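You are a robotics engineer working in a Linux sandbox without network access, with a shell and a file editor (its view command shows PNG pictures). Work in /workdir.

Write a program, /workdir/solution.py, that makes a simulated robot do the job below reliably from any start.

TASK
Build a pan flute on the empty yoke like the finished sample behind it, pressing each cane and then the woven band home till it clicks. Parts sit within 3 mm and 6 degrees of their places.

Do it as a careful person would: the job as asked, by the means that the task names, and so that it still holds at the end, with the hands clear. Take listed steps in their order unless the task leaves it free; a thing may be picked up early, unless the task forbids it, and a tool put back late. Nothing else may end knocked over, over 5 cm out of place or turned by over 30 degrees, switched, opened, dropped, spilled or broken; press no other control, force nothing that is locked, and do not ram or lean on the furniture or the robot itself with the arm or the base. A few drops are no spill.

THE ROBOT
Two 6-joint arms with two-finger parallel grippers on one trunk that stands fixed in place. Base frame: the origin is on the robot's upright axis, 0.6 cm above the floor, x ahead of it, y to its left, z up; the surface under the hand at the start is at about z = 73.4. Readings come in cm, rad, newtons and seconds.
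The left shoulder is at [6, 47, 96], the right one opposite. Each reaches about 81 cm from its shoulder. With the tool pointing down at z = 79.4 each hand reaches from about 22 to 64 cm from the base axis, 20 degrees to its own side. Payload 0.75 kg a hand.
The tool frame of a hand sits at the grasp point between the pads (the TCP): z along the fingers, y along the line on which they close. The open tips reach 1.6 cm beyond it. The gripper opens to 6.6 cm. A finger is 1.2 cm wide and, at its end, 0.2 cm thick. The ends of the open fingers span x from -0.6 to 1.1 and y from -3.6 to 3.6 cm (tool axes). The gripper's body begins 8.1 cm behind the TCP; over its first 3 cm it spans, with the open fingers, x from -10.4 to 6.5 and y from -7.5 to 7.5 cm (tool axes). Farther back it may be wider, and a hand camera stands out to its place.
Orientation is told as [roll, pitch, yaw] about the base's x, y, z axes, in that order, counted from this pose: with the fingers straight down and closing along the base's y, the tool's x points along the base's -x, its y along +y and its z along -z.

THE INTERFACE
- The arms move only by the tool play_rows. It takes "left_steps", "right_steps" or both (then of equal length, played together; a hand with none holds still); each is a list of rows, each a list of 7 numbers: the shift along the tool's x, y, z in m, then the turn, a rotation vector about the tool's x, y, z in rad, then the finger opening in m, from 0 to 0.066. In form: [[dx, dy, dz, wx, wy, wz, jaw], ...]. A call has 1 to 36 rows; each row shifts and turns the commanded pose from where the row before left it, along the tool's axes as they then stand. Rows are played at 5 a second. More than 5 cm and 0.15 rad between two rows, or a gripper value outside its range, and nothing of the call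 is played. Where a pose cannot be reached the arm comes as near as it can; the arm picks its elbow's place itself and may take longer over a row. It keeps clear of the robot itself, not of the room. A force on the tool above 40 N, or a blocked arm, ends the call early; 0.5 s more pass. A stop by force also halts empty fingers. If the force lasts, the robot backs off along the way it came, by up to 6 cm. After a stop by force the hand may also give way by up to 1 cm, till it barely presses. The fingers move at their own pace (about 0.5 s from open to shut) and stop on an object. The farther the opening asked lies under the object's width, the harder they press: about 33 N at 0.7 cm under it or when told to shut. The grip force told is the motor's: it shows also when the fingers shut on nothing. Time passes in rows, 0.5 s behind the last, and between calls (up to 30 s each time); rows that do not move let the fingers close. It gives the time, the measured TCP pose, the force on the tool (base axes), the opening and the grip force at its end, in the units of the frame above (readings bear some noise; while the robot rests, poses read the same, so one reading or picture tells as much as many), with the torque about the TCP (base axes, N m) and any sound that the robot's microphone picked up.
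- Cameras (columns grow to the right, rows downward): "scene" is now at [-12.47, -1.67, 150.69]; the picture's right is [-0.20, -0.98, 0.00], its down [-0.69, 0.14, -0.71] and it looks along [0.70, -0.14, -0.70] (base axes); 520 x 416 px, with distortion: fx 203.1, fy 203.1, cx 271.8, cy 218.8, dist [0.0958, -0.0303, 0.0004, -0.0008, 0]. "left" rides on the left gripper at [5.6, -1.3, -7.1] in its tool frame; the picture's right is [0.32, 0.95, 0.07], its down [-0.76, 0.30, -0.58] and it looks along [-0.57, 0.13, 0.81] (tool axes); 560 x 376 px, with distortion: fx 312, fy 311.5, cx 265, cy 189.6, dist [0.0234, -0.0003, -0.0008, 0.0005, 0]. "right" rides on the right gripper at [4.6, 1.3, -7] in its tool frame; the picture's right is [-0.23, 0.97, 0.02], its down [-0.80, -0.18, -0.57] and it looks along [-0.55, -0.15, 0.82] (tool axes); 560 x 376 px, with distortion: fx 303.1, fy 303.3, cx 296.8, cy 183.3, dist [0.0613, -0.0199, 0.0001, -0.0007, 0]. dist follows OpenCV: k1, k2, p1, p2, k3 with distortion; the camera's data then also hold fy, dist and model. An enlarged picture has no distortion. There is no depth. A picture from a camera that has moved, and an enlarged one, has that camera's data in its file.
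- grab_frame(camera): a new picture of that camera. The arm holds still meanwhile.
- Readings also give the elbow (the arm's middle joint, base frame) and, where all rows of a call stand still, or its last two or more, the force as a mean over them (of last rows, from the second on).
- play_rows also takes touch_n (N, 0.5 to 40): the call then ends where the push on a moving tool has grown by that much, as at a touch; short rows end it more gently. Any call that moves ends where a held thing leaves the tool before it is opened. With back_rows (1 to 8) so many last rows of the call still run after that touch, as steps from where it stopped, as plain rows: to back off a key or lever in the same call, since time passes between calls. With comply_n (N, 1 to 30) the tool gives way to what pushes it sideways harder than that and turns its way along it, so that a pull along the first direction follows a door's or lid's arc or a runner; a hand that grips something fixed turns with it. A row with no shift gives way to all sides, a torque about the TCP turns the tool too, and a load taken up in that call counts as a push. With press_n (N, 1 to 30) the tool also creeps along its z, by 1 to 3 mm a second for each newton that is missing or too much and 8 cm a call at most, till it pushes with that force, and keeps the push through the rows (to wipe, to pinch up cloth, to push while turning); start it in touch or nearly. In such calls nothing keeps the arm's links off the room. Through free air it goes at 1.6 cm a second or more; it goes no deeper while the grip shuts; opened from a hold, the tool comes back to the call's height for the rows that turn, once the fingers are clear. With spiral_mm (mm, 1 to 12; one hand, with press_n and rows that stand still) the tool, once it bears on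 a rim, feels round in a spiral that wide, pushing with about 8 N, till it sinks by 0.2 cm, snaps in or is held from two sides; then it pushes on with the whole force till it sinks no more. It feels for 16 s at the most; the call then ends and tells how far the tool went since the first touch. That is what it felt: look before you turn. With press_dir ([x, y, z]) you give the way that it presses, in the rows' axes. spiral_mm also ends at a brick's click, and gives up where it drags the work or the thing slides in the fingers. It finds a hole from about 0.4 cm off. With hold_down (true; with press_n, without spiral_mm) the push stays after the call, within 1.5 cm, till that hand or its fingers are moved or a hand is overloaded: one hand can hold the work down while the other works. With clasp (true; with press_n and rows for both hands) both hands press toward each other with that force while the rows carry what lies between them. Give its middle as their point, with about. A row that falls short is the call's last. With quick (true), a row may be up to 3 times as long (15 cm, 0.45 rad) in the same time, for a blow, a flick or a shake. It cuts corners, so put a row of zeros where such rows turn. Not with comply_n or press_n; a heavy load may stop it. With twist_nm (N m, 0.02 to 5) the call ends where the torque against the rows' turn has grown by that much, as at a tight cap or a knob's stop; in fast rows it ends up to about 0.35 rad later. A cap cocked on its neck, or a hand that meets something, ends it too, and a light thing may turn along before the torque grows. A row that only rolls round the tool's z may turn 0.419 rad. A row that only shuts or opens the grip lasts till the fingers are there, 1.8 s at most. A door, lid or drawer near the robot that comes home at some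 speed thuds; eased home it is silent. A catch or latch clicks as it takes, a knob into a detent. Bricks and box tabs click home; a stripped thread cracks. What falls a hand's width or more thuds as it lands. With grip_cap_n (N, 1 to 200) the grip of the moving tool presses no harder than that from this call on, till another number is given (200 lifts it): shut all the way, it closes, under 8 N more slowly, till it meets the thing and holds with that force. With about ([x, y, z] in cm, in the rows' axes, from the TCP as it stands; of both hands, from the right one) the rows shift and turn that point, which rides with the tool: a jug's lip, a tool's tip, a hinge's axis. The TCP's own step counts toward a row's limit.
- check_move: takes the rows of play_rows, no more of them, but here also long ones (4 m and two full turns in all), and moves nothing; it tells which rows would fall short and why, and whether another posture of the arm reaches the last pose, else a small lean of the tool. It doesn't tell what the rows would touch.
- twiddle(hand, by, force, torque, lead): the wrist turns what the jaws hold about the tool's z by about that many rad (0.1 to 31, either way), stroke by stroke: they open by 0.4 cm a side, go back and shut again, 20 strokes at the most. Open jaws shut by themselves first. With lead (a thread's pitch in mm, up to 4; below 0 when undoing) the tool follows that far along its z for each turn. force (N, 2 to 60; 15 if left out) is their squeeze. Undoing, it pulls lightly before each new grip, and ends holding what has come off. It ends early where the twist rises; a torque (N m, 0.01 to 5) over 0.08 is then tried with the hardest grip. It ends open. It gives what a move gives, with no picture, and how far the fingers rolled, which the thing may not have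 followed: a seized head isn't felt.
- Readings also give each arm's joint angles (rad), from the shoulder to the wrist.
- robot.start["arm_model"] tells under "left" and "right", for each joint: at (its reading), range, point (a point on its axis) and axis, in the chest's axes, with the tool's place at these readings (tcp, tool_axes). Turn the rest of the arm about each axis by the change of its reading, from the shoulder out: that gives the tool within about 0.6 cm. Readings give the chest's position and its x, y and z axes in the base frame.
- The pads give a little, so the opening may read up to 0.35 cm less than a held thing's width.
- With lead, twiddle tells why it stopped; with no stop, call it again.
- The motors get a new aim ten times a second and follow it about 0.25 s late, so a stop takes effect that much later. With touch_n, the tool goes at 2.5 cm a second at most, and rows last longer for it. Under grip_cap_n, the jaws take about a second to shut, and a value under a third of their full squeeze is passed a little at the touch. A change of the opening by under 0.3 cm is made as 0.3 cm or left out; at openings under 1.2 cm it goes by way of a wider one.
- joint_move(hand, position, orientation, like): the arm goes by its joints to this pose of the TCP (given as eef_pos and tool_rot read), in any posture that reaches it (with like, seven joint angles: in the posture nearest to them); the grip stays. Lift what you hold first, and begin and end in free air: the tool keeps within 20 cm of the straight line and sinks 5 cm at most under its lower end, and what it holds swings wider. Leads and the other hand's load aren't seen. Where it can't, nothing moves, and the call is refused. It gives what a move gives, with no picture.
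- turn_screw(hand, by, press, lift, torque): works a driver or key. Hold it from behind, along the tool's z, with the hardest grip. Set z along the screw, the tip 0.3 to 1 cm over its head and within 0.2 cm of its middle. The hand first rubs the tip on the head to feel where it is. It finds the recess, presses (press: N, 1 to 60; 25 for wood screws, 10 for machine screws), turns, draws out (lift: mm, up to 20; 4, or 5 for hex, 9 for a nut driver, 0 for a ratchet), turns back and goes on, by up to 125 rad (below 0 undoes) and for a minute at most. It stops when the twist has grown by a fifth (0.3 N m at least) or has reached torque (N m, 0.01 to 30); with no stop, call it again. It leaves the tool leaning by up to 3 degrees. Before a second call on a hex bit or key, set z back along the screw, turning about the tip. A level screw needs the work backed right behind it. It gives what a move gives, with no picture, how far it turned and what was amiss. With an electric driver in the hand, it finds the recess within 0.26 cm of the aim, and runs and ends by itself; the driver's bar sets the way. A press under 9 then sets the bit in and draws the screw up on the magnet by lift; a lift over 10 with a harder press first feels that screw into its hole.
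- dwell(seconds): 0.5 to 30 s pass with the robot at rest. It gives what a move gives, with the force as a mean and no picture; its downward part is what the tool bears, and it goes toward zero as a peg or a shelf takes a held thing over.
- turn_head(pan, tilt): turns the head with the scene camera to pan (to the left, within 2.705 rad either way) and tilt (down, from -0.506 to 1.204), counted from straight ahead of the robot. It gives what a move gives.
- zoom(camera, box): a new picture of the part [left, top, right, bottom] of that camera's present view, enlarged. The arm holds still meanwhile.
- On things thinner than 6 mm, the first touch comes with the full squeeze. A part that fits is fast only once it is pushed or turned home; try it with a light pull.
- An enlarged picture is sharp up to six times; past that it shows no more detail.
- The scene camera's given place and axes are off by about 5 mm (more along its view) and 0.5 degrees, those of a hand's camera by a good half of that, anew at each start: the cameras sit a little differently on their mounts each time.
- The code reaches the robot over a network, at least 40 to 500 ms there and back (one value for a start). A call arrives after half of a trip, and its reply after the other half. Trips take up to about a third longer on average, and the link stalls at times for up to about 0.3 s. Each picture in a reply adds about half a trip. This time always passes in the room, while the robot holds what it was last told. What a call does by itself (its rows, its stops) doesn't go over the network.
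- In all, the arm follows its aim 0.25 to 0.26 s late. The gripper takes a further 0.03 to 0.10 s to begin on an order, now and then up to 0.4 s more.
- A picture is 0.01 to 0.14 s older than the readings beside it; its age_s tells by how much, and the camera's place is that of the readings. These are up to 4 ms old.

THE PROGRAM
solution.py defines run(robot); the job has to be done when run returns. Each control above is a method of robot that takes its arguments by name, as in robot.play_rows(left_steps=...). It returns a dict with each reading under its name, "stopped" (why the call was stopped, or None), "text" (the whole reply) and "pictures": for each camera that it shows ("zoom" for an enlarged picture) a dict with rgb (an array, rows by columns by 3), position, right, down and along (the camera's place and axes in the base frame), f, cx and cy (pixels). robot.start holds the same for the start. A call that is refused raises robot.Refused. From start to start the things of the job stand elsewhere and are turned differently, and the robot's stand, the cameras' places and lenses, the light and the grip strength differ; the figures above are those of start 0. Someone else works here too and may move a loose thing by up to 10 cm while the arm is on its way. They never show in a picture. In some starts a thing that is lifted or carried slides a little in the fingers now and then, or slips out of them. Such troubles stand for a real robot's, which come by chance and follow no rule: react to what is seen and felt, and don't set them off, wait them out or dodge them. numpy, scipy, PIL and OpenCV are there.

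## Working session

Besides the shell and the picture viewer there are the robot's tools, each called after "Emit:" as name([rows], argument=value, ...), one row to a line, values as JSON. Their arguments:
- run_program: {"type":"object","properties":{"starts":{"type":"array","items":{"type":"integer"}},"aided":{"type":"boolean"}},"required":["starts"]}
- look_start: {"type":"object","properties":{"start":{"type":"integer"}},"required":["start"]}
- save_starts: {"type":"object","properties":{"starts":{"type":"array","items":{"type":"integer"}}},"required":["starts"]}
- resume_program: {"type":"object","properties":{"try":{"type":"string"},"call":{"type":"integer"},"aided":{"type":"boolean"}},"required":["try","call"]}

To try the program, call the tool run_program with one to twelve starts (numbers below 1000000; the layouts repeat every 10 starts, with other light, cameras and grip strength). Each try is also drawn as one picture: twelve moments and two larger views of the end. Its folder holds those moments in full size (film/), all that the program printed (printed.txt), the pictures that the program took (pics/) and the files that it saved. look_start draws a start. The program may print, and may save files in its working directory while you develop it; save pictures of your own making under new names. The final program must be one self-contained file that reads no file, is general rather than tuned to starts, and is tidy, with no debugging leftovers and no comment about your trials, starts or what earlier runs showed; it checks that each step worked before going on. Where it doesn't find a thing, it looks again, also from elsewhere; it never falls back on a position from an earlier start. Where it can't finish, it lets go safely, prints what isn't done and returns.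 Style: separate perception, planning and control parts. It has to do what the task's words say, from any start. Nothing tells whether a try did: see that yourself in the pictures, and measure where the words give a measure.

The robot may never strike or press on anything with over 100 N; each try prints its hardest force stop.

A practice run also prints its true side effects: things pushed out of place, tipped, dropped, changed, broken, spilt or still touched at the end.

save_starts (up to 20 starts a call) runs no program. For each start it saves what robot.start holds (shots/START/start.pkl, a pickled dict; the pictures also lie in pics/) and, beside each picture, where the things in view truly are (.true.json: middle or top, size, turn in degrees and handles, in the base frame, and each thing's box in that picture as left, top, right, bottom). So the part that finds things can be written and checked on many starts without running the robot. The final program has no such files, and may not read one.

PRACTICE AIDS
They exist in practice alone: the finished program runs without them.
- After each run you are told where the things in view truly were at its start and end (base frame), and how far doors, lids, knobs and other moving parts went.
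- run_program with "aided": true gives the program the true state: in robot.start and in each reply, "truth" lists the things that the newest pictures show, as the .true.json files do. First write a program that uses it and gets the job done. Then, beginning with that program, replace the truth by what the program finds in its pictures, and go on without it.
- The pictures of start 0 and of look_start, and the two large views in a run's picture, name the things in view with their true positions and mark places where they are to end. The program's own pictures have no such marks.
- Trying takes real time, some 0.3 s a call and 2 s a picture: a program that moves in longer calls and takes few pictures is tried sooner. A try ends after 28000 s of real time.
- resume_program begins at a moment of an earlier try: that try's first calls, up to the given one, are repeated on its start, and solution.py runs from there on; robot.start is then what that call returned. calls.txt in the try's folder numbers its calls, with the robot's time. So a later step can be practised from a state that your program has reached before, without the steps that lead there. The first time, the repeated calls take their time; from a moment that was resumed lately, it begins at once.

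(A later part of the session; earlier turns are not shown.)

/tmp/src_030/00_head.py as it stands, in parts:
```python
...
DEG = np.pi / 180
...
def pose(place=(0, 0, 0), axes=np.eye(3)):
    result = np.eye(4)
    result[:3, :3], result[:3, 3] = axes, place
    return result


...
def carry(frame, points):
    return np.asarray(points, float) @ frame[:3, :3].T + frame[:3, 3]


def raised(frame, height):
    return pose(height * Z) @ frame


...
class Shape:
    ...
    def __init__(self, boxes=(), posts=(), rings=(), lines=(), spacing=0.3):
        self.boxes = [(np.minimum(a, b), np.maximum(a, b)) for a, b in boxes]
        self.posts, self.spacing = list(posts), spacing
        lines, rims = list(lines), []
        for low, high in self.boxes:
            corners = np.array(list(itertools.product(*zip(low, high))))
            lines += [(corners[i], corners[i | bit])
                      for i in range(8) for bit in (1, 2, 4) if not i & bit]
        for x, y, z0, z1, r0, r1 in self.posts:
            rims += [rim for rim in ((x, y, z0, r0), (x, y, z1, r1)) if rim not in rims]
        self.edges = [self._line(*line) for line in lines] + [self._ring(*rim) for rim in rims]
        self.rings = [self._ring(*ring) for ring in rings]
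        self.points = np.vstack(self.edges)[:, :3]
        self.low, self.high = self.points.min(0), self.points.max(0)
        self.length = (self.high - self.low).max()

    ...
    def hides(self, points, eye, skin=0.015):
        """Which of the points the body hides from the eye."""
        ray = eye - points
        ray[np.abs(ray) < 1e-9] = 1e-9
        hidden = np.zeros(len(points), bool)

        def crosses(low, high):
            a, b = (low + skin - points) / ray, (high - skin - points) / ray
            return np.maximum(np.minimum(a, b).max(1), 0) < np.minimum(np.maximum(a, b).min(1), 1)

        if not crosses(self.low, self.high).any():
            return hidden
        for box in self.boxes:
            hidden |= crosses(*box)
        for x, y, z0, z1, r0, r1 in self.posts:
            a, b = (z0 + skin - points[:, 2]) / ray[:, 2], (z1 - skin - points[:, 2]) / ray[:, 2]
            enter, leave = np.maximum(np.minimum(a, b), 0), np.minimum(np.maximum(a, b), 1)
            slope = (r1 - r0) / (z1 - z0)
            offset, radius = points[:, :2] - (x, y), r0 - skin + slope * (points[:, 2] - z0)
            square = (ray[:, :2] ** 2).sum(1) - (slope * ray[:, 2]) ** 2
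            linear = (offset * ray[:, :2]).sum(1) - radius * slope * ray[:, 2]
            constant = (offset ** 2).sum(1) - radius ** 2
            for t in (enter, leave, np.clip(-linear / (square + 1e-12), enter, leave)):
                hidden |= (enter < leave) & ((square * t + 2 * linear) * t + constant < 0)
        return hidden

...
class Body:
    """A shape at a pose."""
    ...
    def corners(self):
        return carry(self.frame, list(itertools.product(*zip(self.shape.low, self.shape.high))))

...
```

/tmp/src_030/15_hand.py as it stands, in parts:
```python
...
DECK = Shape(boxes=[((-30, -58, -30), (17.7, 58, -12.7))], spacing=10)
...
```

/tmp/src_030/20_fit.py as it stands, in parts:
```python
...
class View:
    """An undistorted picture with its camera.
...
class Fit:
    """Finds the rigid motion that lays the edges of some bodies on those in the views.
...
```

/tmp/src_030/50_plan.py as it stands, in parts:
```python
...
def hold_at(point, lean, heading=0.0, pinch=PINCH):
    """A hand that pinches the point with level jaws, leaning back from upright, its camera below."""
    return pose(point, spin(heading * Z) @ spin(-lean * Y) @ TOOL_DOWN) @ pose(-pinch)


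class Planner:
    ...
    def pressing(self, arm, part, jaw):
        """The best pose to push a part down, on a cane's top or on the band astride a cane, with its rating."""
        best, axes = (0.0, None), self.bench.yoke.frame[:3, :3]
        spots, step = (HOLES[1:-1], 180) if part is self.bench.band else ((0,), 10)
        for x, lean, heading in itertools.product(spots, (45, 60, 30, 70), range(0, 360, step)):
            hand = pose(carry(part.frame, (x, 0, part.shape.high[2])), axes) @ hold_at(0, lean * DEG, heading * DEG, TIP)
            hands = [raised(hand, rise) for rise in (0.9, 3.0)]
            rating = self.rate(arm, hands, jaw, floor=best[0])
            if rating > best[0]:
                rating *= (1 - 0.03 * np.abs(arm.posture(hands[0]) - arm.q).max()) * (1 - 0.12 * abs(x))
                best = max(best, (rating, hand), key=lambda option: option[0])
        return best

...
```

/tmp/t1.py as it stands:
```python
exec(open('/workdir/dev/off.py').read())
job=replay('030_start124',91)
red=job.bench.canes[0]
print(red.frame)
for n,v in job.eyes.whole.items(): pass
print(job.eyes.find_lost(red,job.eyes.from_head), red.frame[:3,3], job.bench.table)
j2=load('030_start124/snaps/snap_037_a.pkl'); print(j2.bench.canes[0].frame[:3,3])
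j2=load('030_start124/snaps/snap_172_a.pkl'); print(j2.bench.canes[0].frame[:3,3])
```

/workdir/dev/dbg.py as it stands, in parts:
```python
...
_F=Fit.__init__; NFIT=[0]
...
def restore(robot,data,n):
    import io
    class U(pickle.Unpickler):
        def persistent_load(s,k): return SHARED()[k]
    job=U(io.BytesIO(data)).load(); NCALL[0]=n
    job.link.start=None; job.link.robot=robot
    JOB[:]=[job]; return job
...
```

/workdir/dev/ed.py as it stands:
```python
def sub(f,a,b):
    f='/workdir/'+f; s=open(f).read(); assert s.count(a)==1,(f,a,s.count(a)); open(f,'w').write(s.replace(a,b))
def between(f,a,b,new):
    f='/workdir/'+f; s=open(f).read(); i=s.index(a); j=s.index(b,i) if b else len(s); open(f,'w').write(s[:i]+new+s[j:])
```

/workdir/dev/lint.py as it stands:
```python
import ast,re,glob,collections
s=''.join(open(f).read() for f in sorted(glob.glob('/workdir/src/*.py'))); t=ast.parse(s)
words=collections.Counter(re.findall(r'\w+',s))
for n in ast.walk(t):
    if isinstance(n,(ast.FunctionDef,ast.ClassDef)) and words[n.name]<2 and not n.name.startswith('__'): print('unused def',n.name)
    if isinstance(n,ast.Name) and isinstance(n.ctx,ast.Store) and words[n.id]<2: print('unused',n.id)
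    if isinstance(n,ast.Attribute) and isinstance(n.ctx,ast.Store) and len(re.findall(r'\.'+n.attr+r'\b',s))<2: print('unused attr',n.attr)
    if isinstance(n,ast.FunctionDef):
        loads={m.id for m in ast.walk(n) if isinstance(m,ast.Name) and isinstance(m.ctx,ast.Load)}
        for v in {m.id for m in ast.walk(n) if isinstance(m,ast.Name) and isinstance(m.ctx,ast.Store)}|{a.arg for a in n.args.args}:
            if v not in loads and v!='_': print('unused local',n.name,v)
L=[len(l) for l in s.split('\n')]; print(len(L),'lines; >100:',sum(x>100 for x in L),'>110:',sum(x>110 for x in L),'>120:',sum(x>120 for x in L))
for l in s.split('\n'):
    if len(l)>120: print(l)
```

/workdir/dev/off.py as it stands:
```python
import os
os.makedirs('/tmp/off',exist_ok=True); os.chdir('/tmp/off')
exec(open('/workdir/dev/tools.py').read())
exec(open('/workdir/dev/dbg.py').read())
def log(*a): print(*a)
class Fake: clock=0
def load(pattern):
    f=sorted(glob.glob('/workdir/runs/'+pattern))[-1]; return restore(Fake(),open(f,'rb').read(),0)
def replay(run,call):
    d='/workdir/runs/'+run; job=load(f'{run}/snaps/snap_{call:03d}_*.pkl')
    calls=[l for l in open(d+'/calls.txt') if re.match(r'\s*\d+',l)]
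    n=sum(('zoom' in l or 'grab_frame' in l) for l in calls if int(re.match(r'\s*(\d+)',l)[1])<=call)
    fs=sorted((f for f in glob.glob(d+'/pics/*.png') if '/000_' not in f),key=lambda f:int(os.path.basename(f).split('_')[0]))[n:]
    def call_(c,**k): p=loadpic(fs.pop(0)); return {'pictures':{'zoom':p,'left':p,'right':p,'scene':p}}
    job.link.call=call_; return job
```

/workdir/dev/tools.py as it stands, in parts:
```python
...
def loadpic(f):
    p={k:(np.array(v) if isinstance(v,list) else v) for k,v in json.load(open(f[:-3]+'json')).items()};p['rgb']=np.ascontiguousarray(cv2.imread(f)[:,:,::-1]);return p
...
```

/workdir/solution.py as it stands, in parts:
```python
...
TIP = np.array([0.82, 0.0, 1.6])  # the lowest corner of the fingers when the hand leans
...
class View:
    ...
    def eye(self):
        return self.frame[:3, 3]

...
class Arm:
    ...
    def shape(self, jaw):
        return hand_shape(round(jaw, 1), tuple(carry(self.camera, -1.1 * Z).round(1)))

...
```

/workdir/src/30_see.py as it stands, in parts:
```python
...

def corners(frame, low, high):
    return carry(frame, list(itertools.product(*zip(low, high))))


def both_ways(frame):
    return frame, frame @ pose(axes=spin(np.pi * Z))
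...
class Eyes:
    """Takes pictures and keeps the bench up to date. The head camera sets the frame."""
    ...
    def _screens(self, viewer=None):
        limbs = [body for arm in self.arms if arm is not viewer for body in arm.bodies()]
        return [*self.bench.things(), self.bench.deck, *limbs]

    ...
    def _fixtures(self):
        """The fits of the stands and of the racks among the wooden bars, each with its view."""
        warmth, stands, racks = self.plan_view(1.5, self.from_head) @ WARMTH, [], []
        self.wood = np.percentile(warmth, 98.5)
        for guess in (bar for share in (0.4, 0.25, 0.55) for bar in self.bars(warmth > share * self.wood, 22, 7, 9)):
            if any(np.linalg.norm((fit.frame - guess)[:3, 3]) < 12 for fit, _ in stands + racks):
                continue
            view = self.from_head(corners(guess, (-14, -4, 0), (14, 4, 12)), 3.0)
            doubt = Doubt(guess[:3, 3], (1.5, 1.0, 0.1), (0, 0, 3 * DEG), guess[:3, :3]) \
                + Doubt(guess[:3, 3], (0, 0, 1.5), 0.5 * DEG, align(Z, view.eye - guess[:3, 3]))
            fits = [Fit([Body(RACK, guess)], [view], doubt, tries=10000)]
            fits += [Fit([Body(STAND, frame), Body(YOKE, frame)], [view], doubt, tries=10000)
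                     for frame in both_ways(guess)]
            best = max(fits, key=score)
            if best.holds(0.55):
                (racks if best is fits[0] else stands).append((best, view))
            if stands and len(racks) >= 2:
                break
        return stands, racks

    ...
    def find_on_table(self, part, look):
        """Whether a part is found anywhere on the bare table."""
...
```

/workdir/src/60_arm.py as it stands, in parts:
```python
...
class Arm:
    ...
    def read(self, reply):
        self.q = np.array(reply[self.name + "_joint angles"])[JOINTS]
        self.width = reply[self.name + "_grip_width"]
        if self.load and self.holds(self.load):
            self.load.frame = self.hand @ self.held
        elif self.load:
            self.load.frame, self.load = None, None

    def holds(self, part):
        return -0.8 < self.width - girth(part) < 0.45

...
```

```bash
cd /workdir && python3 - <<'EOF'
exec(open('/workdir/dev/ed.py').read())
sub('src/30_see.py','if best.holds(0.55):','if best.holds(0.68):')
EOF
cat > /tmp/t5.py <<'EOF'
exec(open('/workdir/dev/off.py').read())
d=sys.argv[1]
def log(*a): pass
f=[x for x in sorted(glob.glob(f'/workdir/runs/{d}/snaps/*.pkl')) if not x.endswith('_a.pkl')][0]
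job=restore(Fake(),open(f,'rb').read(),0); b=job.bench; e=job.eyes
if not hasattr(job.bench,'deck'): job.bench.deck=Body(DECK,pose((0,0,96)))
zs=[]
for p in sorted(glob.glob(f'/workdir/runs/{d}/pics/0[0-3]*.png')):
    if 'zoom' in p: zs.append(p)
    elif zs: break
it=iter(zs[-2:])
def look(*a): v=View(loadpic(next(it))); v.frame=e.whole['scene'].frame; v.screens=e._screens(); return v
H=Fit.holds; out=[]
def h(s,share,count=40):
    out.append(f"{s.support[0]:.2f}/{s.counts[0]}@{s.frame[0,3]:.0f},{s.frame[1,3]:.0f}"); return H(s,share,count)
Fit.holds=h
F=Fit.__init__
def fi(s,*a,**k): _F(s,*a,**k); out.append('%.2f'%s.score)
Fit.__init__=fi
B=Eyes.bars
def bars(s,*a): r=B(s,*a); out.append(str([tuple(x[:2,3].round().astype(int).tolist()) for x in r])); return r
Eyes.bars=bars
b.band.frame=None
try: e.find_on_table(b.band,look)
except Exception as x: out.append('ERR')
print(d[:3]+d[9:],*out)
EOF
ls runs | grep -E '^(030|023|024|026|027)' | xargs -P 6 -n 1 python3 /tmp/t5.py 2>&1 | grep -v '^ ' | sort | tail -60
```

```text
023100 [(34, -28), (36, 52), (30, 56), (44, 56), (38, 56)] 0.87 0.65 0.87 0.87 0.65 0.64 0.87/882@34,-28
023101 [(40, -25), (68, 53), (78, 55), (18, 55), (32, 56)] 0.62 0.84 0.64 0.65 0.84 0.84 0.85/882@41,-25
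023102 [(35, -26), (31, 50), (38, 49), (32, 54), (36, 54)] 0.63 0.88 0.64 0.65 0.88 0.88 0.89/882@35,-27
023103 [(46, -28), (46, -42), (46, -15), (50, -28), (44, -28)] 0.69 0.86 0.64 0.64 0.86 0.86 0.87/882@46,-29
023104 [(45, -18), (44, 62), (38, -12), (36, -7), (52, -28)] 0.65 0.84 0.65 0.64 0.83 0.84 0.84/882@45,-18
023105 [(38, -2), (29, -12), (46, 3), (40, -4), (47, 8)] 0.66 0.84 0.61 0.62 0.84 0.83 0.84/882@38,-3
023106 [(50, -28), (49, -18), (45, -36), (54, -23), (46, -42)] 0.66 0.87 0.62 0.64 0.86 0.86 0.87/882@49,-28
023107 [(45, -26), (46, -39), (42, -35), (42, -26), (44, -12)] 0.61 0.85 0.61 0.61 0.84 0.84 0.85/882@45,-26
023108 [(42, -24), (42, -14), (46, -10), (42, -32), (37, -36)] 0.64 0.86 0.63 0.62 0.86 0.85 0.86/863@42,-23
023109 [(50, -24), (50, -38), (54, -33), (53, -24), (52, -15)] 0.64 0.85 0.64 0.64 0.84 0.84 0.85/882@50,-24
023115 [(34, -18), (38, -10), (25, -28), (32, -16), (42, -8)] 0.70 0.87 0.66 0.63 0.87 0.87 0.87/882@34,-18
023119 [(49, -25), (52, -16), (49, -12), (52, -24), (50, -38)] 0.64 0.86 0.62 0.65 0.85 0.85 0.86/882@49,-25
024101 [(40, -25), (68, 53), (78, 55), (18, 55), (32, 56)] 0.62 0.84 0.63 0.65 0.84 0.83 0.85/882@41,-25
024102 [(35, -26), (31, 50), (38, 49), (32, 54), (36, 54)] 0.63 0.88 0.64 0.65 0.88 0.88 0.89/882@35,-27
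024103 [(46, -28), (46, -42), (46, -15), (50, -28), (50, -39)] 0.69 0.86 0.64 0.64 0.86 0.86 0.87/882@46,-29
024106 [(50, -28), (49, -17), (46, -41), (54, -22), (45, -36)] 0.66 0.86 0.64 0.66 0.85 0.86 0.87/882@49,-28
024107 [(45, -26), (46, -39), (42, -35), (42, -26), (44, -12)] 0.61 0.85 0.61 0.61 0.84 0.84 0.85/882@45,-26
024109 [(50, -24), (50, -38), (54, -33), (53, -24), (52, -15)] 0.64 0.85 0.64 0.64 0.84 0.84 0.85/882@50,-24
024115 [(34, -18), (38, -10), (25, -28), (32, -16), (42, -8)] 0.70 0.87 0.66 0.65 0.87 0.87 0.87/882@34,-18
024119 [(49, -25), (52, -16), (49, -12), (52, -24), (50, -38)] 0.64 0.86 0.62 0.65 0.85 0.85 0.86/882@49,-25
0260 [(34, -29), (34, -16), (33, -42), (36, -28), (30, -30)] 0.85 0.67 0.84 0.84 0.62 0.60 0.85/882@33,-29
0261 [(41, -24), (38, 53), (37, 50), (30, 50), (40, -16)] 0.64 0.88 0.67 0.67 0.87 0.87 0.88/882@41,-25
0262 [(35, -26), (43, 55), (30, -18), (38, -40), (32, -28)] 0.65 0.88 0.66 0.66 0.87 0.87 0.88/882@35,-27
0263 [(42, -24), (42, -37), (42, -10), (45, -22), (45, -34)] 0.61 0.85 0.60 0.62 0.84 0.84 0.85/882@42,-24
0264 [(45, -18), (36, -7), (52, -22), (48, -16), (54, -28)] 0.67 0.87 0.68 0.67 0.86 0.86 0.87/882@45,-18
0265 [(34, -8), (42, -66), (42, 2), (38, 0), (32, -6)] 0.63 0.87 0.62 0.62 0.87 0.87 0.87/882@34,-8
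0266 [(50, -28), (74, 60), (31, 60), (77, 65), (32, 58)] 0.62 0.85 0.62 0.63 0.85 0.85 0.86/882@49,-28
0268 [(42, -13), (42, -4), (36, -26), (40, -24), (46, 0)] 0.66 0.89 0.65 0.66 0.89 0.89 0.90/863@41,-13
0271 [(41, -24), (38, 53), (37, 50), (30, 50), (40, -16)] 0.65 0.88 0.67 0.67 0.87 0.87 0.88/882@41,-25
02710 [(34, -28), (24, 51), (20, 52), (33, -42), (26, 58)] 0.85 0.62 0.84 0.84 0.62 0.61 0.85/882@33,-29
02711 [(42, -25), (36, -12), (42, -34), (35, -16), (40, -14)] 0.66 0.91 0.67 0.69 0.90 0.90 0.91/882@41,-25
02712 [(34, -27), (38, -40), (43, 54), (37, -26), (32, -28)] 0.63 0.88 0.64 0.63 0.87 0.87 0.88/882@34,-28
02713 [(42, -22), (40, -32), (42, -36), (42, -9), (40, -22)] 0.63 0.85 0.63 0.66 0.85 0.84 0.85/882@42,-23
02715 [(34, -18), (24, -28), (38, -9), (24, -24), (32, -16)] 0.63 0.87 0.63 0.63 0.87 0.87 0.88/882@33,-18
02717 [(46, -26), (68, 51), (36, 51), (78, 53), (26, 50)] 0.70 0.89 0.67 0.69 0.88 0.88 0.89/882@45,-26
02718 [(42, -23), (65, 57), (36, -31), (46, -10), (47, -16)] 0.61 0.86 0.60 0.62 0.85 0.85 0.86/863@42,-23
0272 [(35, -26), (43, 55), (30, -18), (38, -40), (32, -28)] 0.65 0.88 0.67 0.66 0.87 0.87 0.88/882@35,-27
02720 [(34, -29), (33, -42), (31, -30), (37, -29), (34, -16)] 0.87 0.65 0.86 0.86 0.65 0.64 0.87/882@34,-29
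02721 [(41, -24), (31, 53), (67, 54), (42, 56), (46, -37)] 0.65 0.88 0.65 0.66 0.87 0.87 0.88/882@41,-25
0274 [(45, -18), (36, -7), (52, -22), (48, -16), (54, -28)] 0.67 0.87 0.68 0.66 0.86 0.86 0.87/882@45,-18
030120 [(34, -29), (34, -16), (33, -42), (37, -18), (36, -29)] 0.87 0.69 0.86 0.86 0.63 0.64 0.87/882@34,-29
030121 [(42, -24), (34, 53), (31, 56), (38, 50), (38, 56)] 0.61 0.85 0.64 0.64 0.84 0.84 0.85/882@42,-25
030122 [(34, -26), (30, -18), (32, -14), (38, -40), (32, -26)] 0.61 0.87 0.64 0.62 0.86 0.86 0.87/882@34,-27
030123 [(47, -29), (46, -42), (46, -16), (44, -30), (44, -20)] 0.66 0.88 0.66 0.67 0.88 0.88 0.89/882@47,-29
030124 [(45, -17), (42, -9), (54, -28), (46, -14), (50, -28)] 0.65 0.83 0.65 0.64 0.83 0.83 0.84/882@45,-17
030125 [(34, -18), (78, 66), (36, 66), (78, 62), (29, 62)] 0.70 0.87 0.62 0.63 0.87 0.87 0.88/882@34,-19
030126 [(50, -28), (46, -42), (49, -18), (54, -23), (45, -36)] 0.68 0.85 0.61 0.63 0.84 0.85 0.85/882@49,-29
030127 [(45, -26), (71, 51), (30, 52), (24, 48), (71, 54)] 0.65 0.87 0.66 0.66 0.86 0.86 0.87/882@45,-26
030128 [(40, -14), (40, -22), (43, -15), (41, -4), (46, -1)] 0.71 0.88 0.65 0.66 0.87 0.88 0.88/864@40,-14
030129 [(48, -26), (78, 66), (26, 64), (18, 63), (26, 60)] 0.68 0.86 0.62 0.63 0.85 0.85 0.86/882@49,-26
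030133 [(42, -23), (40, -32), (42, -36), (42, -10), (44, -14)] 0.63 0.86 0.62 0.63 0.86 0.86 0.87/882@42,-23
030135 [(33, -8), (46, -64), (42, -65), (26, -64), (32, -61)] 0.67 0.85 0.61 0.61 0.84 0.84 0.85/882@33,-9
```

```bash
cd /workdir && python3 - <<'EOF'
exec(open('/workdir/dev/ed.py').read())
sub('src/30_see.py','''def corners(frame, low, high):
    return carry(frame, list(itertools.product(*zip(low, high))))


''','')
s=open('/workdir/src/30_see.py').read()
import re
s=re.sub(r'(?<![\w.])corners\(','box_corners(',s); open('/workdir/src/30_see.py','w').write(s)
sub('src/00_head.py','''def raised(frame, height):''','''def box_corners(frame, low, high):
    return carry(frame, list(itertools.product(*zip(low, high))))


def raised(frame, height):''')
sub('src/00_head.py','corners = np.array(list(itertools.product(*zip(low, high))))','corners = box_corners(np.eye(4), low, high)')
sub('src/00_head.py','return carry(self.frame, list(itertools.product(*zip(self.shape.low, self.shape.high))))','return box_corners(self.frame, self.shape.low, self.shape.high)')
sub('src/00_head.py','offset, radius = points[:, :2] - (x, y)','aside, radius = points[:, :2] - (x, y)')
sub('src/00_head.py','linear = (offset * ray','linear = (aside * ray')
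sub('src/00_head.py','constant = (offset ** 2)','constant = (aside ** 2)')
sub('src/50_plan.py','''            hand = pose(carry(part.frame, (x, 0, part.shape.high[2])), axes) @ hold_at(0, lean * DEG, heading * DEG, TIP)
''','''            top = pose(carry(part.frame, (x, 0, part.shape.high[2])), axes)
            hand = top @ hold_at(0, lean * DEG, heading * DEG, TIP)
''')
EOF
python3 dev/lint.py; awk 'length>120{print FILENAME": "FNR}' src/*.py
cat src/*.py dev/dbg.py dev/t_all.py > solution.py && python3 -c "import ast;ast.parse(open('/workdir/solution.py').read())" && python3 /tmp/t1.py; df -h /workdir | tail -1
```

```text
1738 lines; >100: 91 >110: 30 >120: 0
None
True [ 56.17 -26.09  74.6 ] 72.28522640159848
[ 56.07 -26.    72.9 ]
[ 56.36 -26.27  73.68]
/dev/vda        252G  7.7G   74G  10% /
```

Emit:
run_program(starts=[124,135,140,141,142,143,144,145,146,147,148,149])

```text
start 124: the program ran to its end; ended at 1223 s after 503 calls; force stops 0; side effects: none; picture: runs/031_start124/film.png
truly, at the start (base frame, cm): red-banded cane middle [56.6, -26.5, 81.8], turned -89.0 degrees; orange-banded cane middle [55.8, 24.8, 80.9], turned -89.0 degrees; yellow-banded cane middle [56.7, -31.7, 80.1], turned -89.0 degrees; green-banded cane middle [55.9, 14.5, 79.7], turned -89.0 degrees; teal-banded cane middle [55.9, 19.6, 79.0], turned -89.0 degrees; blue-banded cane middle [56.7, -36.9, 78.4], turned -89.0 degrees; purple-banded cane middle [55.7, 30.0, 77.9], turned -89.0 degrees; woven band middle [45.6, -17.7, 73.8], turned -53.0 degrees; comb frame middle [57.6, 98.8, 78.8], turned -89.0 degrees; flute yoke middle [55.2, -4.8, 77.7], turned -89.0 degrees; foundation frame middle [57.5, 103.8, 78.8], turned -89.0 degrees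; crown board middle [39.8, 106.0, 74.2], turned -89.0 degrees; comb frame middle [57.5, 108.8, 78.8], turned -89.0 degrees
truly, at the end (base frame, cm): red-banded cane middle [55.2, 1.6, 82.2], turned 27.0 degrees; orange-banded cane middle [55.2, -0.7, 81.3], turned 155.0 degrees; yellow-banded cane middle [55.2, -3.0, 80.5], turned 66.0 degrees; green-banded cane middle [55.3, -5.2, 80.1], turned 131.0 degrees; teal-banded cane middle [55.3, -7.3, 79.4], turned 134.0 degrees; blue-banded cane middle [55.3, -9.4, 78.8], turned -85.0 degrees; purple-banded cane middle [55.3, -11.3, 78.3], turned -107.0 degrees; woven band middle [55.3, -4.7, 79.2], turned -89.0 degrees
Trying again, as the band is not where it was.
The pan flute is built.

start 135: the program ran to its end; ended at 948 s after 477 calls; force stops 0; side effects: none; picture: runs/031_start135/film.png
truly, at the start (base frame, cm): red-banded cane middle [56.6, 25.1, 81.8], turned -90.0 degrees; orange-banded cane middle [56.5, 35.5, 80.9], turned -90.0 degrees; yellow-banded cane middle [56.5, 30.3, 80.1], turned -90.0 degrees; green-banded cane middle [56.5, 40.7, 79.7], turned -90.0 degrees; teal-banded cane middle [56.7, -21.1, 79.0], turned -90.0 degrees; blue-banded cane middle [56.7, -15.9, 78.4], turned -90.0 degrees; purple-banded cane middle [56.7, -26.3, 77.9], turned -90.0 degrees; woven band middle [34.3, -8.1, 73.8], turned -131.0 degrees; flute yoke middle [55.6, 5.9, 77.7], turned -90.0 degrees
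truly, at the end (base frame, cm): red-banded cane middle [55.6, 12.3, 82.2], turned 136.0 degrees; orange-banded cane middle [55.6, 10.0, 81.3], turned -67.0 degrees; yellow-banded cane middle [55.6, 7.7, 80.5], turned -169.0 degrees; green-banded cane middle [55.6, 5.5, 80.1], turned -90.0 degrees; teal-banded cane middle [55.6, 3.4, 79.4], turned 146.0 degrees; blue-banded cane middle [55.6, 1.3, 78.8], turned -96.0 degrees; purple-banded cane middle [55.6, -0.6, 78.3], turned -178.0 degrees; woven band middle [55.6, 6.0, 79.2], turned -90.0 degrees
The pan flute is built.

start 140: the program ran to its end; ended at 664 s after 353 calls; force stops 0; side effects: none; picture: runs/031_start140/film.png
truly, at the start (base frame, cm): red-banded cane middle [52.4, 9.4, 83.6], turned -91.0 degrees; orange-banded cane middle [52.5, 19.8, 82.7], turned -91.0 degrees; yellow-banded cane middle [52.0, -36.8, 81.9], turned -91.0 degrees; green-banded cane middle [51.9, -42.0, 81.5], turned -91.0 degrees; teal-banded cane middle [52.5, 14.6, 80.9], turned -91.0 degrees; blue-banded cane middle [51.9, -47.2, 80.3], turned -91.0 degrees; purple-banded cane middle [52.4, 4.2, 79.7], turned -91.0 degrees; woven band middle [34.4, -28.9, 75.7], turned 87.0 degrees; flute yoke middle [51.2, -15.0, 79.6], turned -91.0 degrees
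truly, at the end (base frame, cm): red-banded cane middle [51.2, -8.7, 84.0], turned -65.0 degrees; orange-banded cane middle [51.2, -11.1, 83.1], turned 17.0 degrees; yellow-banded cane middle [51.2, -13.3, 82.3], turned 72.0 degrees; green-banded cane middle [51.1, -15.5, 81.9], turned 74.0 degrees; teal-banded cane middle [51.1, -17.7, 81.3], turned -107.0 degrees; blue-banded cane middle [51.1, -19.7, 80.7], turned 88.0 degrees; purple-banded cane middle [51.1, -21.7, 80.1], turned -19.0 degrees; woven band middle [51.1, -15.1, 81.0], turned -91.0 degrees; flute yoke middle [51.1, -15.1, 79.6], turned -91.0 degrees
The pan flute is built.

start 141: the program ran to its end; ended at 733 s after 435 calls; force stops 0; side effects: none; picture: runs/031_start141/film.png
truly, at the start (base frame, cm): red-banded cane middle [64.1, -35.3, 82.5], turned -89.0 degrees; orange-banded cane middle [62.9, 16.0, 81.6], turned -89.0 degrees; yellow-banded cane middle [62.6, 26.4, 80.8], turned -89.0 degrees; green-banded cane middle [64.0, -30.1, 80.4], turned -89.0 degrees; teal-banded cane middle [63.0, 10.9, 79.8], turned -89.0 degrees; blue-banded cane middle [62.7, 21.2, 79.2], turned -89.0 degrees; purple-banded cane middle [64.2, -40.5, 78.6], turned -89.0 degrees; woven band middle [51.8, -19.9, 74.6], turned -70.0 degrees; flute yoke middle [62.5, -8.4, 78.5], turned -89.0 degrees
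truly, at the end (base frame, cm): red-banded cane middle [62.3, -2.0, 82.9], turned -88.0 degrees; orange-banded cane middle [62.3, -4.4, 82.0], turned -180.0 degrees; yellow-banded cane middle [62.4, -6.7, 81.2], turned -119.0 degrees; green-banded cane middle [62.4, -8.9, 80.8], turned -84.0 degrees; teal-banded cane middle [62.5, -11.0, 80.2], turned -171.0 degrees; blue-banded cane middle [62.6, -13.0, 79.6], turned -113.0 degrees; purple-banded cane middle [62.6, -15.0, 79.0], turned -67.0 degrees; woven band middle [51.8, -19.9, 74.6], turned -70.0 degrees
Trying again, as no way was found to take the band.
Trying again, as no way was found to take the band.
Trying again, as no way was found to take the band.
Trying again, as no way was found to take the band.
Trying again, as no way was found to take the band.
Trying again, as no way was found to take the band.
Giving up, as no way was found to take the band.
Not pressed home: band.

start 142: the program ran to its end; ended at 484 s after 268 calls; force stops 0; side effects: none; picture: runs/031_start142/film.png
truly, at the start (base frame, cm): red-banded cane middle [53.9, 7.1, 81.8], turned -88.0 degrees; orange-banded cane middle [55.8, -44.3, 80.9], turned -88.0 degrees; yellow-banded cane middle [53.5, 17.5, 80.1], turned -88.0 degrees; green-banded cane middle [54.1, 1.9, 79.7], turned -88.0 degrees; teal-banded cane middle [55.6, -39.1, 79.0], turned -88.0 degrees; blue-banded cane middle [56.0, -49.5, 78.4], turned -88.0 degrees; purple-banded cane middle [53.7, 12.3, 77.9], turned -88.0 degrees; woven band middle [35.0, -27.3, 73.8], turned -77.0 degrees; flute yoke middle [53.8, -17.4, 77.7], turned -88.0 degrees; finished sample flute middle [82.8, -16.3, 91.2], turned -88.0 degrees
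truly, at the end (base frame, cm): red-banded cane middle [53.6, -11.0, 82.2], turned 157.0 degrees; orange-banded cane middle [53.6, -13.3, 81.3], turned -68.0 degrees; yellow-banded cane middle [53.7, -15.6, 80.5], turned -115.0 degrees; green-banded cane middle [55.9, -2.6, 74.0], turned 80.0 degrees; teal-banded cane middle [55.6, -39.1, 79.0], turned -88.0 degrees; blue-banded cane middle [56.0, -49.5, 78.4], turned -88.0 degrees; purple-banded cane middle [53.7, 12.3, 77.9], turned -88.0 degrees; woven band middle [35.0, -27.3, 73.8], turned -77.0 degrees; flute yoke middle [53.8, -17.3, 77.7], turned -88.0 degrees
Trying again, as the right arm stopped: stopped in row 16 (right hand): the held thing left the tool; the commanded pose is now the measured one.
Trying again, as no way was found to take the green cane.
Trying again, as no way was found to take the green cane.
Trying again, as no way was found to take the green cane.
Trying again, as no way was found to take the green cane.
Trying again, as no way was found to take the green cane.
Giving up, as no way was found to take the green cane.
Not pressed home: green cane, teal cane, blue cane, purple cane, band.

start 143: the program ran to its end; ended at 886 s after 423 calls; force stops 0; side effects: none; picture: runs/031_start143/film.png
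truly, at the start (base frame, cm): red-banded cane middle [54.1, -19.5, 83.6], turned -90.0 degrees; orange-banded cane middle [53.8, 26.7, 82.7], turned -90.0 degrees; yellow-banded cane middle [53.8, 37.1, 81.9], turned -90.0 degrees; green-banded cane middle [54.1, -24.7, 81.5], turned -90.0 degrees; teal-banded cane middle [53.9, 21.5, 80.9], turned -90.0 degrees; blue-banded cane middle [53.8, 31.9, 80.3], turned -90.0 degrees; purple-banded cane middle [54.1, -29.9, 79.7], turned -90.0 degrees; woven band middle [42.4, -23.7, 75.7], turned -90.0 degrees
truly, at the end (base frame, cm): red-banded cane middle [52.9, 8.7, 84.0], turned -75.0 degrees; orange-banded cane middle [52.9, 6.3, 83.1], turned -77.0 degrees; yellow-banded cane middle [52.9, 4.0, 82.3], turned -77.0 degrees; green-banded cane middle [52.9, 1.8, 81.9], turned -61.0 degrees; teal-banded cane middle [52.9, -0.3, 81.3], turned 171.0 degrees; blue-banded cane middle [53.0, -2.3, 80.7], turned -170.0 degrees; purple-banded cane middle [53.0, -4.3, 80.1], turned -41.0 degrees; woven band middle [52.9, 2.3, 81.0], turned -90.0 degrees
The pan flute is built.

start 144: the program ran to its end; ended at 1166 s after 472 calls; force stops 0; side effects: none; picture: runs/031_start144/film.png
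truly, at the start (base frame, cm): red-banded cane middle [56.6, -26.5, 83.3], turned -89.0 degrees; orange-banded cane middle [55.8, 24.8, 82.4], turned -89.0 degrees; yellow-banded cane middle [56.7, -31.7, 81.6], turned -89.0 degrees; green-banded cane middle [55.9, 14.5, 81.2], turned -89.0 degrees; teal-banded cane middle [55.9, 19.6, 80.6], turned -89.0 degrees; blue-banded cane middle [56.7, -36.9, 80.0], turned -89.0 degrees; purple-banded cane middle [55.7, 30.0, 79.4], turned -89.0 degrees; woven band middle [45.6, -17.7, 75.4], turned -53.0 degrees; flute yoke middle [55.2, -4.8, 79.3], turned -89.0 degrees; comb frame middle [57.6, 98.8, 80.4], turned -89.0 degrees
truly, at the end (base frame, cm): red-banded cane middle [55.1, 1.5, 83.7], turned 25.0 degrees; orange-banded cane middle [55.1, -0.8, 82.8], turned 156.0 degrees; yellow-banded cane middle [55.2, -3.1, 82.0], turned 51.0 degrees; green-banded cane middle [55.2, -5.3, 81.6], turned 135.0 degrees; teal-banded cane middle [55.2, -7.4, 81.0], turned 104.0 degrees; blue-banded cane middle [55.3, -9.5, 80.4], turned -74.0 degrees; purple-banded cane middle [55.3, -11.4, 79.8], turned -105.0 degrees; woven band middle [55.2, -4.8, 80.7], turned -89.0 degrees
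The pan flute is built.

start 145: the program ran to its end; ended at 939 s after 458 calls; force stops 0; side effects: none; picture: runs/031_start145/film.png
truly, at the start (base frame, cm): red-banded cane middle [56.6, 15.1, 83.3], turned -90.0 degrees; orange-banded cane middle [56.6, 25.5, 82.4], turned -90.0 degrees; yellow-banded cane middle [56.6, 20.3, 81.6], turned -90.0 degrees; green-banded cane middle [56.5, 30.7, 81.2], turned -90.0 degrees; teal-banded cane middle [56.7, -31.1, 80.5], turned -90.0 degrees; blue-banded cane middle [56.7, -25.9, 79.9], turned -90.0 degrees; purple-banded cane middle [56.7, -36.3, 79.4], turned -90.0 degrees; woven band middle [34.4, -18.1, 75.3], turned -131.0 degrees; flute yoke middle [55.6, -4.1, 79.2], turned -90.0 degrees
truly, at the end (base frame, cm): red-banded cane middle [55.6, 2.2, 83.7], turned 115.0 degrees; orange-banded cane middle [55.6, -0.1, 82.8], turned 128.0 degrees; yellow-banded cane middle [55.6, -2.4, 82.0], turned 93.0 degrees; green-banded cane middle [55.6, -4.6, 81.6], turned 90.0 degrees; teal-banded cane middle [55.6, -6.7, 80.9], turned 1.0 degrees; blue-banded cane middle [55.6, -8.8, 80.3], turned 44.0 degrees; purple-banded cane middle [55.6, -10.7, 79.8], turned -91.0 degrees; woven band middle [55.6, -4.1, 80.7], turned -90.0 degrees
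The pan flute is built.

start 146: the program ran to its end; ended at 824 s after 396 calls; force stops 0; side effects: none; picture: runs/031_start146/film.png
truly, at the start (base frame, cm): red-banded cane middle [57.1, 15.9, 83.1], turned -88.0 degrees; orange-banded cane middle [58.6, -35.5, 82.2], turned -88.0 degrees; yellow-banded cane middle [56.9, 21.1, 81.4], turned -88.0 degrees; green-banded cane middle [58.4, -30.3, 81.0], turned -88.0 degrees; teal-banded cane middle [57.2, 10.7, 80.4], turned -88.0 degrees; blue-banded cane middle [56.8, 26.1, 79.8], turned -86.0 degrees; purple-banded cane middle [58.7, -40.7, 79.2], turned -88.0 degrees; woven band middle [49.7, -28.7, 75.2], turned -102.0 degrees; flute yoke middle [56.8, -8.5, 79.1], turned -88.0 degrees; comb frame middle [57.8, 95.0, 80.2], turned -88.0 degrees; crown board middle [39.9, 102.0, 75.6], turned -88.0 degrees; foundation frame middle [57.7, 100.0, 80.2], turned -88.0 degrees
truly, at the end (base frame, cm): red-banded cane middle [56.5, -2.2, 83.5], turned 149.0 degrees; orange-banded cane middle [56.6, -4.6, 82.6], turned -84.0 degrees; yellow-banded cane middle [56.7, -6.9, 81.8], turned 123.0 degrees; green-banded cane middle [56.7, -9.1, 81.4], turned 42.0 degrees; teal-banded cane middle [56.8, -11.2, 80.8], turned 165.0 degrees; blue-banded cane middle [56.9, -13.2, 80.2], turned -106.0 degrees; purple-banded cane middle [56.9, -15.2, 79.6], turned -83.0 degrees; woven band middle [56.7, -8.6, 80.5], turned -88.0 degrees
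The pan flute is built.

start 147: the program ran to its end; ended at 839 s after 430 calls; force stops 0; side effects: none; picture: runs/031_start147/film.png
truly, at the start (base frame, cm): red-banded cane middle [54.0, 7.9, 83.6], turned -88.0 degrees; orange-banded cane middle [55.4, -38.3, 82.7], turned -88.0 degrees; yellow-banded cane middle [54.1, 2.7, 81.9], turned -88.0 degrees; green-banded cane middle [55.8, -48.7, 81.5], turned -88.0 degrees; teal-banded cane middle [53.8, 13.1, 80.8], turned -88.0 degrees; blue-banded cane middle [55.6, -43.5, 80.2], turned -88.0 degrees; purple-banded cane middle [53.6, 18.3, 79.7], turned -88.0 degrees; woven band middle [45.4, -26.0, 75.6], turned -88.0 degrees
truly, at the end (base frame, cm): red-banded cane middle [53.6, -10.2, 84.0], turned 161.0 degrees; orange-banded cane middle [53.7, -12.6, 83.1], turned 77.0 degrees; yellow-banded cane middle [53.7, -14.8, 82.3], turned -13.0 degrees; green-banded cane middle [53.8, -17.0, 81.9], turned -73.0 degrees; teal-banded cane middle [53.9, -19.2, 81.2], turned -103.0 degrees; blue-banded cane middle [53.9, -21.2, 80.6], turned 81.0 degrees; purple-banded cane middle [54.0, -23.2, 80.1], turned -104.0 degrees; woven band middle [53.8, -16.6, 81.0], turned -88.0 degrees; flute yoke middle [53.8, -16.6, 79.5], turned -88.0 degrees
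The pan flute is built.

start 148: the program ran to its end; ended at 707 s after 399 calls; force stops 0; side effects: none; picture: runs/031_start148/film.png
truly, at the start (base frame, cm): red-banded cane middle [57.9, -39.4, 83.2], turned -85.0 degrees; orange-banded cane middle [52.3, 22.1, 82.3], turned -85.0 degrees; yellow-banded cane middle [52.8, 16.9, 81.5], turned -85.0 degrees; green-banded cane middle [57.5, -34.3, 81.1], turned -85.0 degrees; teal-banded cane middle [53.3, 11.7, 80.4], turned -85.0 degrees; blue-banded cane middle [58.4, -44.6, 79.8], turned -85.0 degrees; purple-banded cane middle [53.8, 6.6, 79.3], turned -85.0 degrees; woven band middle [42.4, -23.3, 75.2], turned -110.0 degrees; flute yoke middle [54.5, -12.6, 79.1], turned -85.0 degrees
truly, at the end (base frame, cm): red-banded cane middle [54.0, -6.3, 83.6], turned -73.0 degrees; orange-banded cane middle [54.2, -8.7, 82.7], turned -103.0 degrees; yellow-banded cane middle [54.4, -11.0, 81.9], turned -102.0 degrees; green-banded cane middle [54.6, -13.1, 81.5], turned 60.0 degrees; teal-banded cane middle [54.8, -15.3, 80.8], turned 8.0 degrees; blue-banded cane middle [55.0, -17.3, 80.2], turned 88.0 degrees; purple-banded cane middle [55.1, -19.2, 79.7], turned -20.0 degrees; woven band middle [54.5, -12.7, 80.5], turned -85.0 degrees
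The pan flute is built.

start 149: the program ran to its end; ended at 1013 s after 494 calls; force stops 0; side effects: none; picture: runs/031_start149/film.png
truly, at the start (base frame, cm): red-banded cane middle [60.4, -27.7, 82.4], turned -87.0 degrees; orange-banded cane middle [57.4, 23.6, 81.5], turned -87.0 degrees; yellow-banded cane middle [60.7, -32.9, 80.7], turned -87.0 degrees; green-banded cane middle [56.8, 34.0, 80.3], turned -87.0 degrees; teal-banded cane middle [57.1, 28.8, 79.7], turned -87.0 degrees; blue-banded cane middle [57.7, 18.4, 79.1], turned -87.0 degrees; purple-banded cane middle [60.1, -22.5, 78.5], turned -87.0 degrees; woven band middle [49.6, -25.1, 74.5], turned -88.0 degrees; flute yoke middle [57.8, -0.8, 78.4], turned -87.0 degrees
truly, at the end (base frame, cm): red-banded cane middle [57.4, 5.5, 82.8], turned 21.0 degrees; orange-banded cane middle [57.5, 3.2, 81.9], turned 149.0 degrees; yellow-banded cane middle [57.7, 0.9, 81.1], turned -89.0 degrees; green-banded cane middle [57.8, -1.3, 80.7], turned 8.0 degrees; teal-banded cane middle [58.0, -3.4, 80.1], turned -113.0 degrees; blue-banded cane middle [58.1, -5.5, 79.5], turned -19.0 degrees; purple-banded cane middle [58.2, -7.4, 78.9], turned 12.0 degrees; woven band middle [57.8, -0.8, 79.8], turned -87.0 degrees
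The pan flute is built.
```

```bash
cd /workdir; cp -r src /tmp/src_031; grep -n -A22 "mount band" runs/031_start141/dbg.txt | head -40 | cut -c1-150; grep -n -B14 -A45 "left the tool" runs/031_start142/dbg.txt | head -90 | cut -c1-190
```

```text
500:[373] > mount band t=586
501-[373] > fetch band t=586
502-[373]    transfer right band none
503-[373]    transfer right band none
504-[373]    transfer right band none
505-[373]    transfer right band none
506-[373]    transfer right band none
507-[373]    transfer right band none
508-[373]    transfer right band none
509-[373]    transfer right band none
510-[373]    transfer right band none
511-[373]    transfer right band none
512-[373]    transfer right band none
513-[373]    transfer right band none
514-[373]    transfer right band none
515-[373]    transfer right band none
516-[373]    transfer right band none
517-[373]    transfer right band none
518-[373]    transfer right band none
519-[373]    transfer right band none
520-[373]    transfer right band none
521-[373]    transfer right band none
522-[373]    transfer right band none
--
614:[382] > mount band t=613
615-[382] > fetch band t=613
616-[382]    transfer right band none
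617-[382]    transfer right band none
618-[382]    transfer right band none
619-[382]    transfer right band none
620-[382]    transfer right band none
621-[382]    transfer right band none
622-[382]    transfer right band none
623-[382]    transfer right band none
624-[382]    transfer right band none
625-[382]    transfer right band none
626-[382]    transfer right band none
627-[382]    transfer right band none
628-[382]    transfer right band none
629-[382]    transfer right band none
218-[164] > pick right green cane  t=305
219-[164] > travel right   t=305
220-[164] > travel left  t=305
221-[168]     fit 69 find_hand  11 sup [0.7] [94] step [ 0.12  0.   -0.08] [-0.78  0.31  0.13]
222-[168]     fit 70 sight green cane 1 sup [0.87] [141] step [ 0.15 -0.04 -0.19] [-0.53  0.86 -0.  ]
223-[169]    slide right miss mm [-3.03 -0.92 -1.05] deg [-0.1   0.01 -0.08] F [-6. -7.  3.] w 3.65
224-[170]    slide right miss mm [ 0.79  0.59 -0.4 ] deg [-0.32  0.13  0.14] F [-6. -8.  4.] w 3.65
225-[171]    grip right 0.0 -> 1.47 32.7
226-[172]    slide right miss mm [-0.98 -1.03 -0.68] deg [ 0.14 -0.36 -0.19] F [ 5.  6. -6.] w 1.47
227-[173]    slide right miss mm [0.   1.93 0.82] deg [ 0.09 -0.08  0.11] F [-1. -1. -4.] w 1.47
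228-[174]    slide right miss mm [-0.93 -0.12  0.03] deg [-0.02  0.18  0.25] F [ 6.  8. -5.] w 1.47
229-[174] > insert green cane  t=331
230-[174] > bring right   left t=331
231-[174] > travel right  t=331
232:[175]    TEXT heard: thud | stopped in row 16 (right hand): the held thing left the tool; the commanded pose is now the measured one
233:[175] TROUBLE the right arm stopped: stopped in row 16 (right hand): the held thing left the tool; the commanded pose is now the measured one
234-[175] > recover t=336
235-[175] > park t=336
236-[176] > release left t=337
237-[177]    grip left 7.44 -> 6.59 0.1
238-[178] > release right t=339
239-[179]    grip right 0.85 -> 0.8 0.0
240-[179] > travel left  t=341
241-[181] > travel right  t=343
242-[184]     fit 71 find_again teal cane 1 sup [0.83] [249] step [ 0.03 -0.01 -0.03] [-0.07 -0.13 -0.  ]
243-[185]     fit 72 find_again blue cane 1 sup [0.84] [227] step [ 0.05 -0.04 -0.05] [-0.06 -0.2   0.  ]
244-[186]     fit 73 find_again purple cane 1 sup [0.86] [208] step [ 0.05  0.02 -0.05] [ 0.1  -0.25  0.  ]
245-[187]     fit 74 find_again band 1 sup [0.88] [882] step [ 0.01  0.   -0.05] [ 0.01 -0.06  0.02]
246-[187] SNAP green
247-[187] > mount green cane t=348
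248-[195] > fetch green cane t=348
249-[195]    transfer right green cane none
250-[195]    transfer right green cane 0.85 at [ 0.  -0.   7.8] lean 60 az -18 q [ 1.22  0.84  1.48 -1.21  1.19  2.17]
251-[195]    transfer left green cane none
252-[195]    transfer right green cane none
253-[195]    transfer right green cane 0.86 at [0.  0.  7.8] lean 60 az 2 q [ 1.25  0.88  1.39 -1.36  0.97  2.04]
254-[195]    transfer left green cane none
255-[195]    transfer right green cane none
256-[195]    transfer right green cane 0.97 at [ 0.  -0.   7.8] lean 60 az 132 q [ 0.39  0.86  1.42  0.94  1.45 -2.39]
257-[195]    transfer left green cane none
258-[195]    transfer right green cane none
259-[195]    transfer right green cane 0.86 at [-0.  -0.   7.8] lean 60 az 32 q [ 1.19  0.88  1.38 -1.7   0.53  1.99]
260-[195]    transfer left green cane none
261-[195]    transfer right green cane none
262-[195]    transfer right green cane 0.97 at [-0.  -0.   7.8] lean 60 az 132 q [ 0.59  0.84  1.47  1.05  1.32 -2.34]
263-[195]    transfer left green cane none
264-[195]    transfer right green cane none
265-[195]    transfer right green cane 0.96 at [ 0.  -0.   7.8] lean 60 az 112 q [ 0.73  0.81  1.54  1.36  0.97 -2.25]
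266-[195]    transfer left green cane none
267-[195]    transfer right green cane none
268-[195]    transfer right green cane 0.95 at [0.  0.  7.8] lean 60 az 92 q [ 0.92  0.83  1.5   1.7   0.58 -2.21]
269-[195]    transfer left green cane none
270-[195]    transfer right green cane none
271-[195]    transfer right green cane 0.37 at [-0.29  0.05  7.85] lean 15 az 88 q [0.8  0.72 1.61 0.27 0.63 2.86]
272-[195]    transfer left green cane none
273-[195]    transfer right green cane none
274-[195]    transfer right green cane 0.42 at [-0.26  0.    5.65] lean 31 az 47 q [ 0.99  0.82  1.5  -0.33  0.29 -2.76]
275-[195]    transfer left green cane none
276-[195]    transfer right green cane none
277-[195]    transfer right green cane 0.61 at [-0.26 -0.    7.95] lean 31 az 47 q [ 1.08  0.95  1.22 -0.33  0.45 -2.7 ]
278-[195]    transfer left green cane none
```

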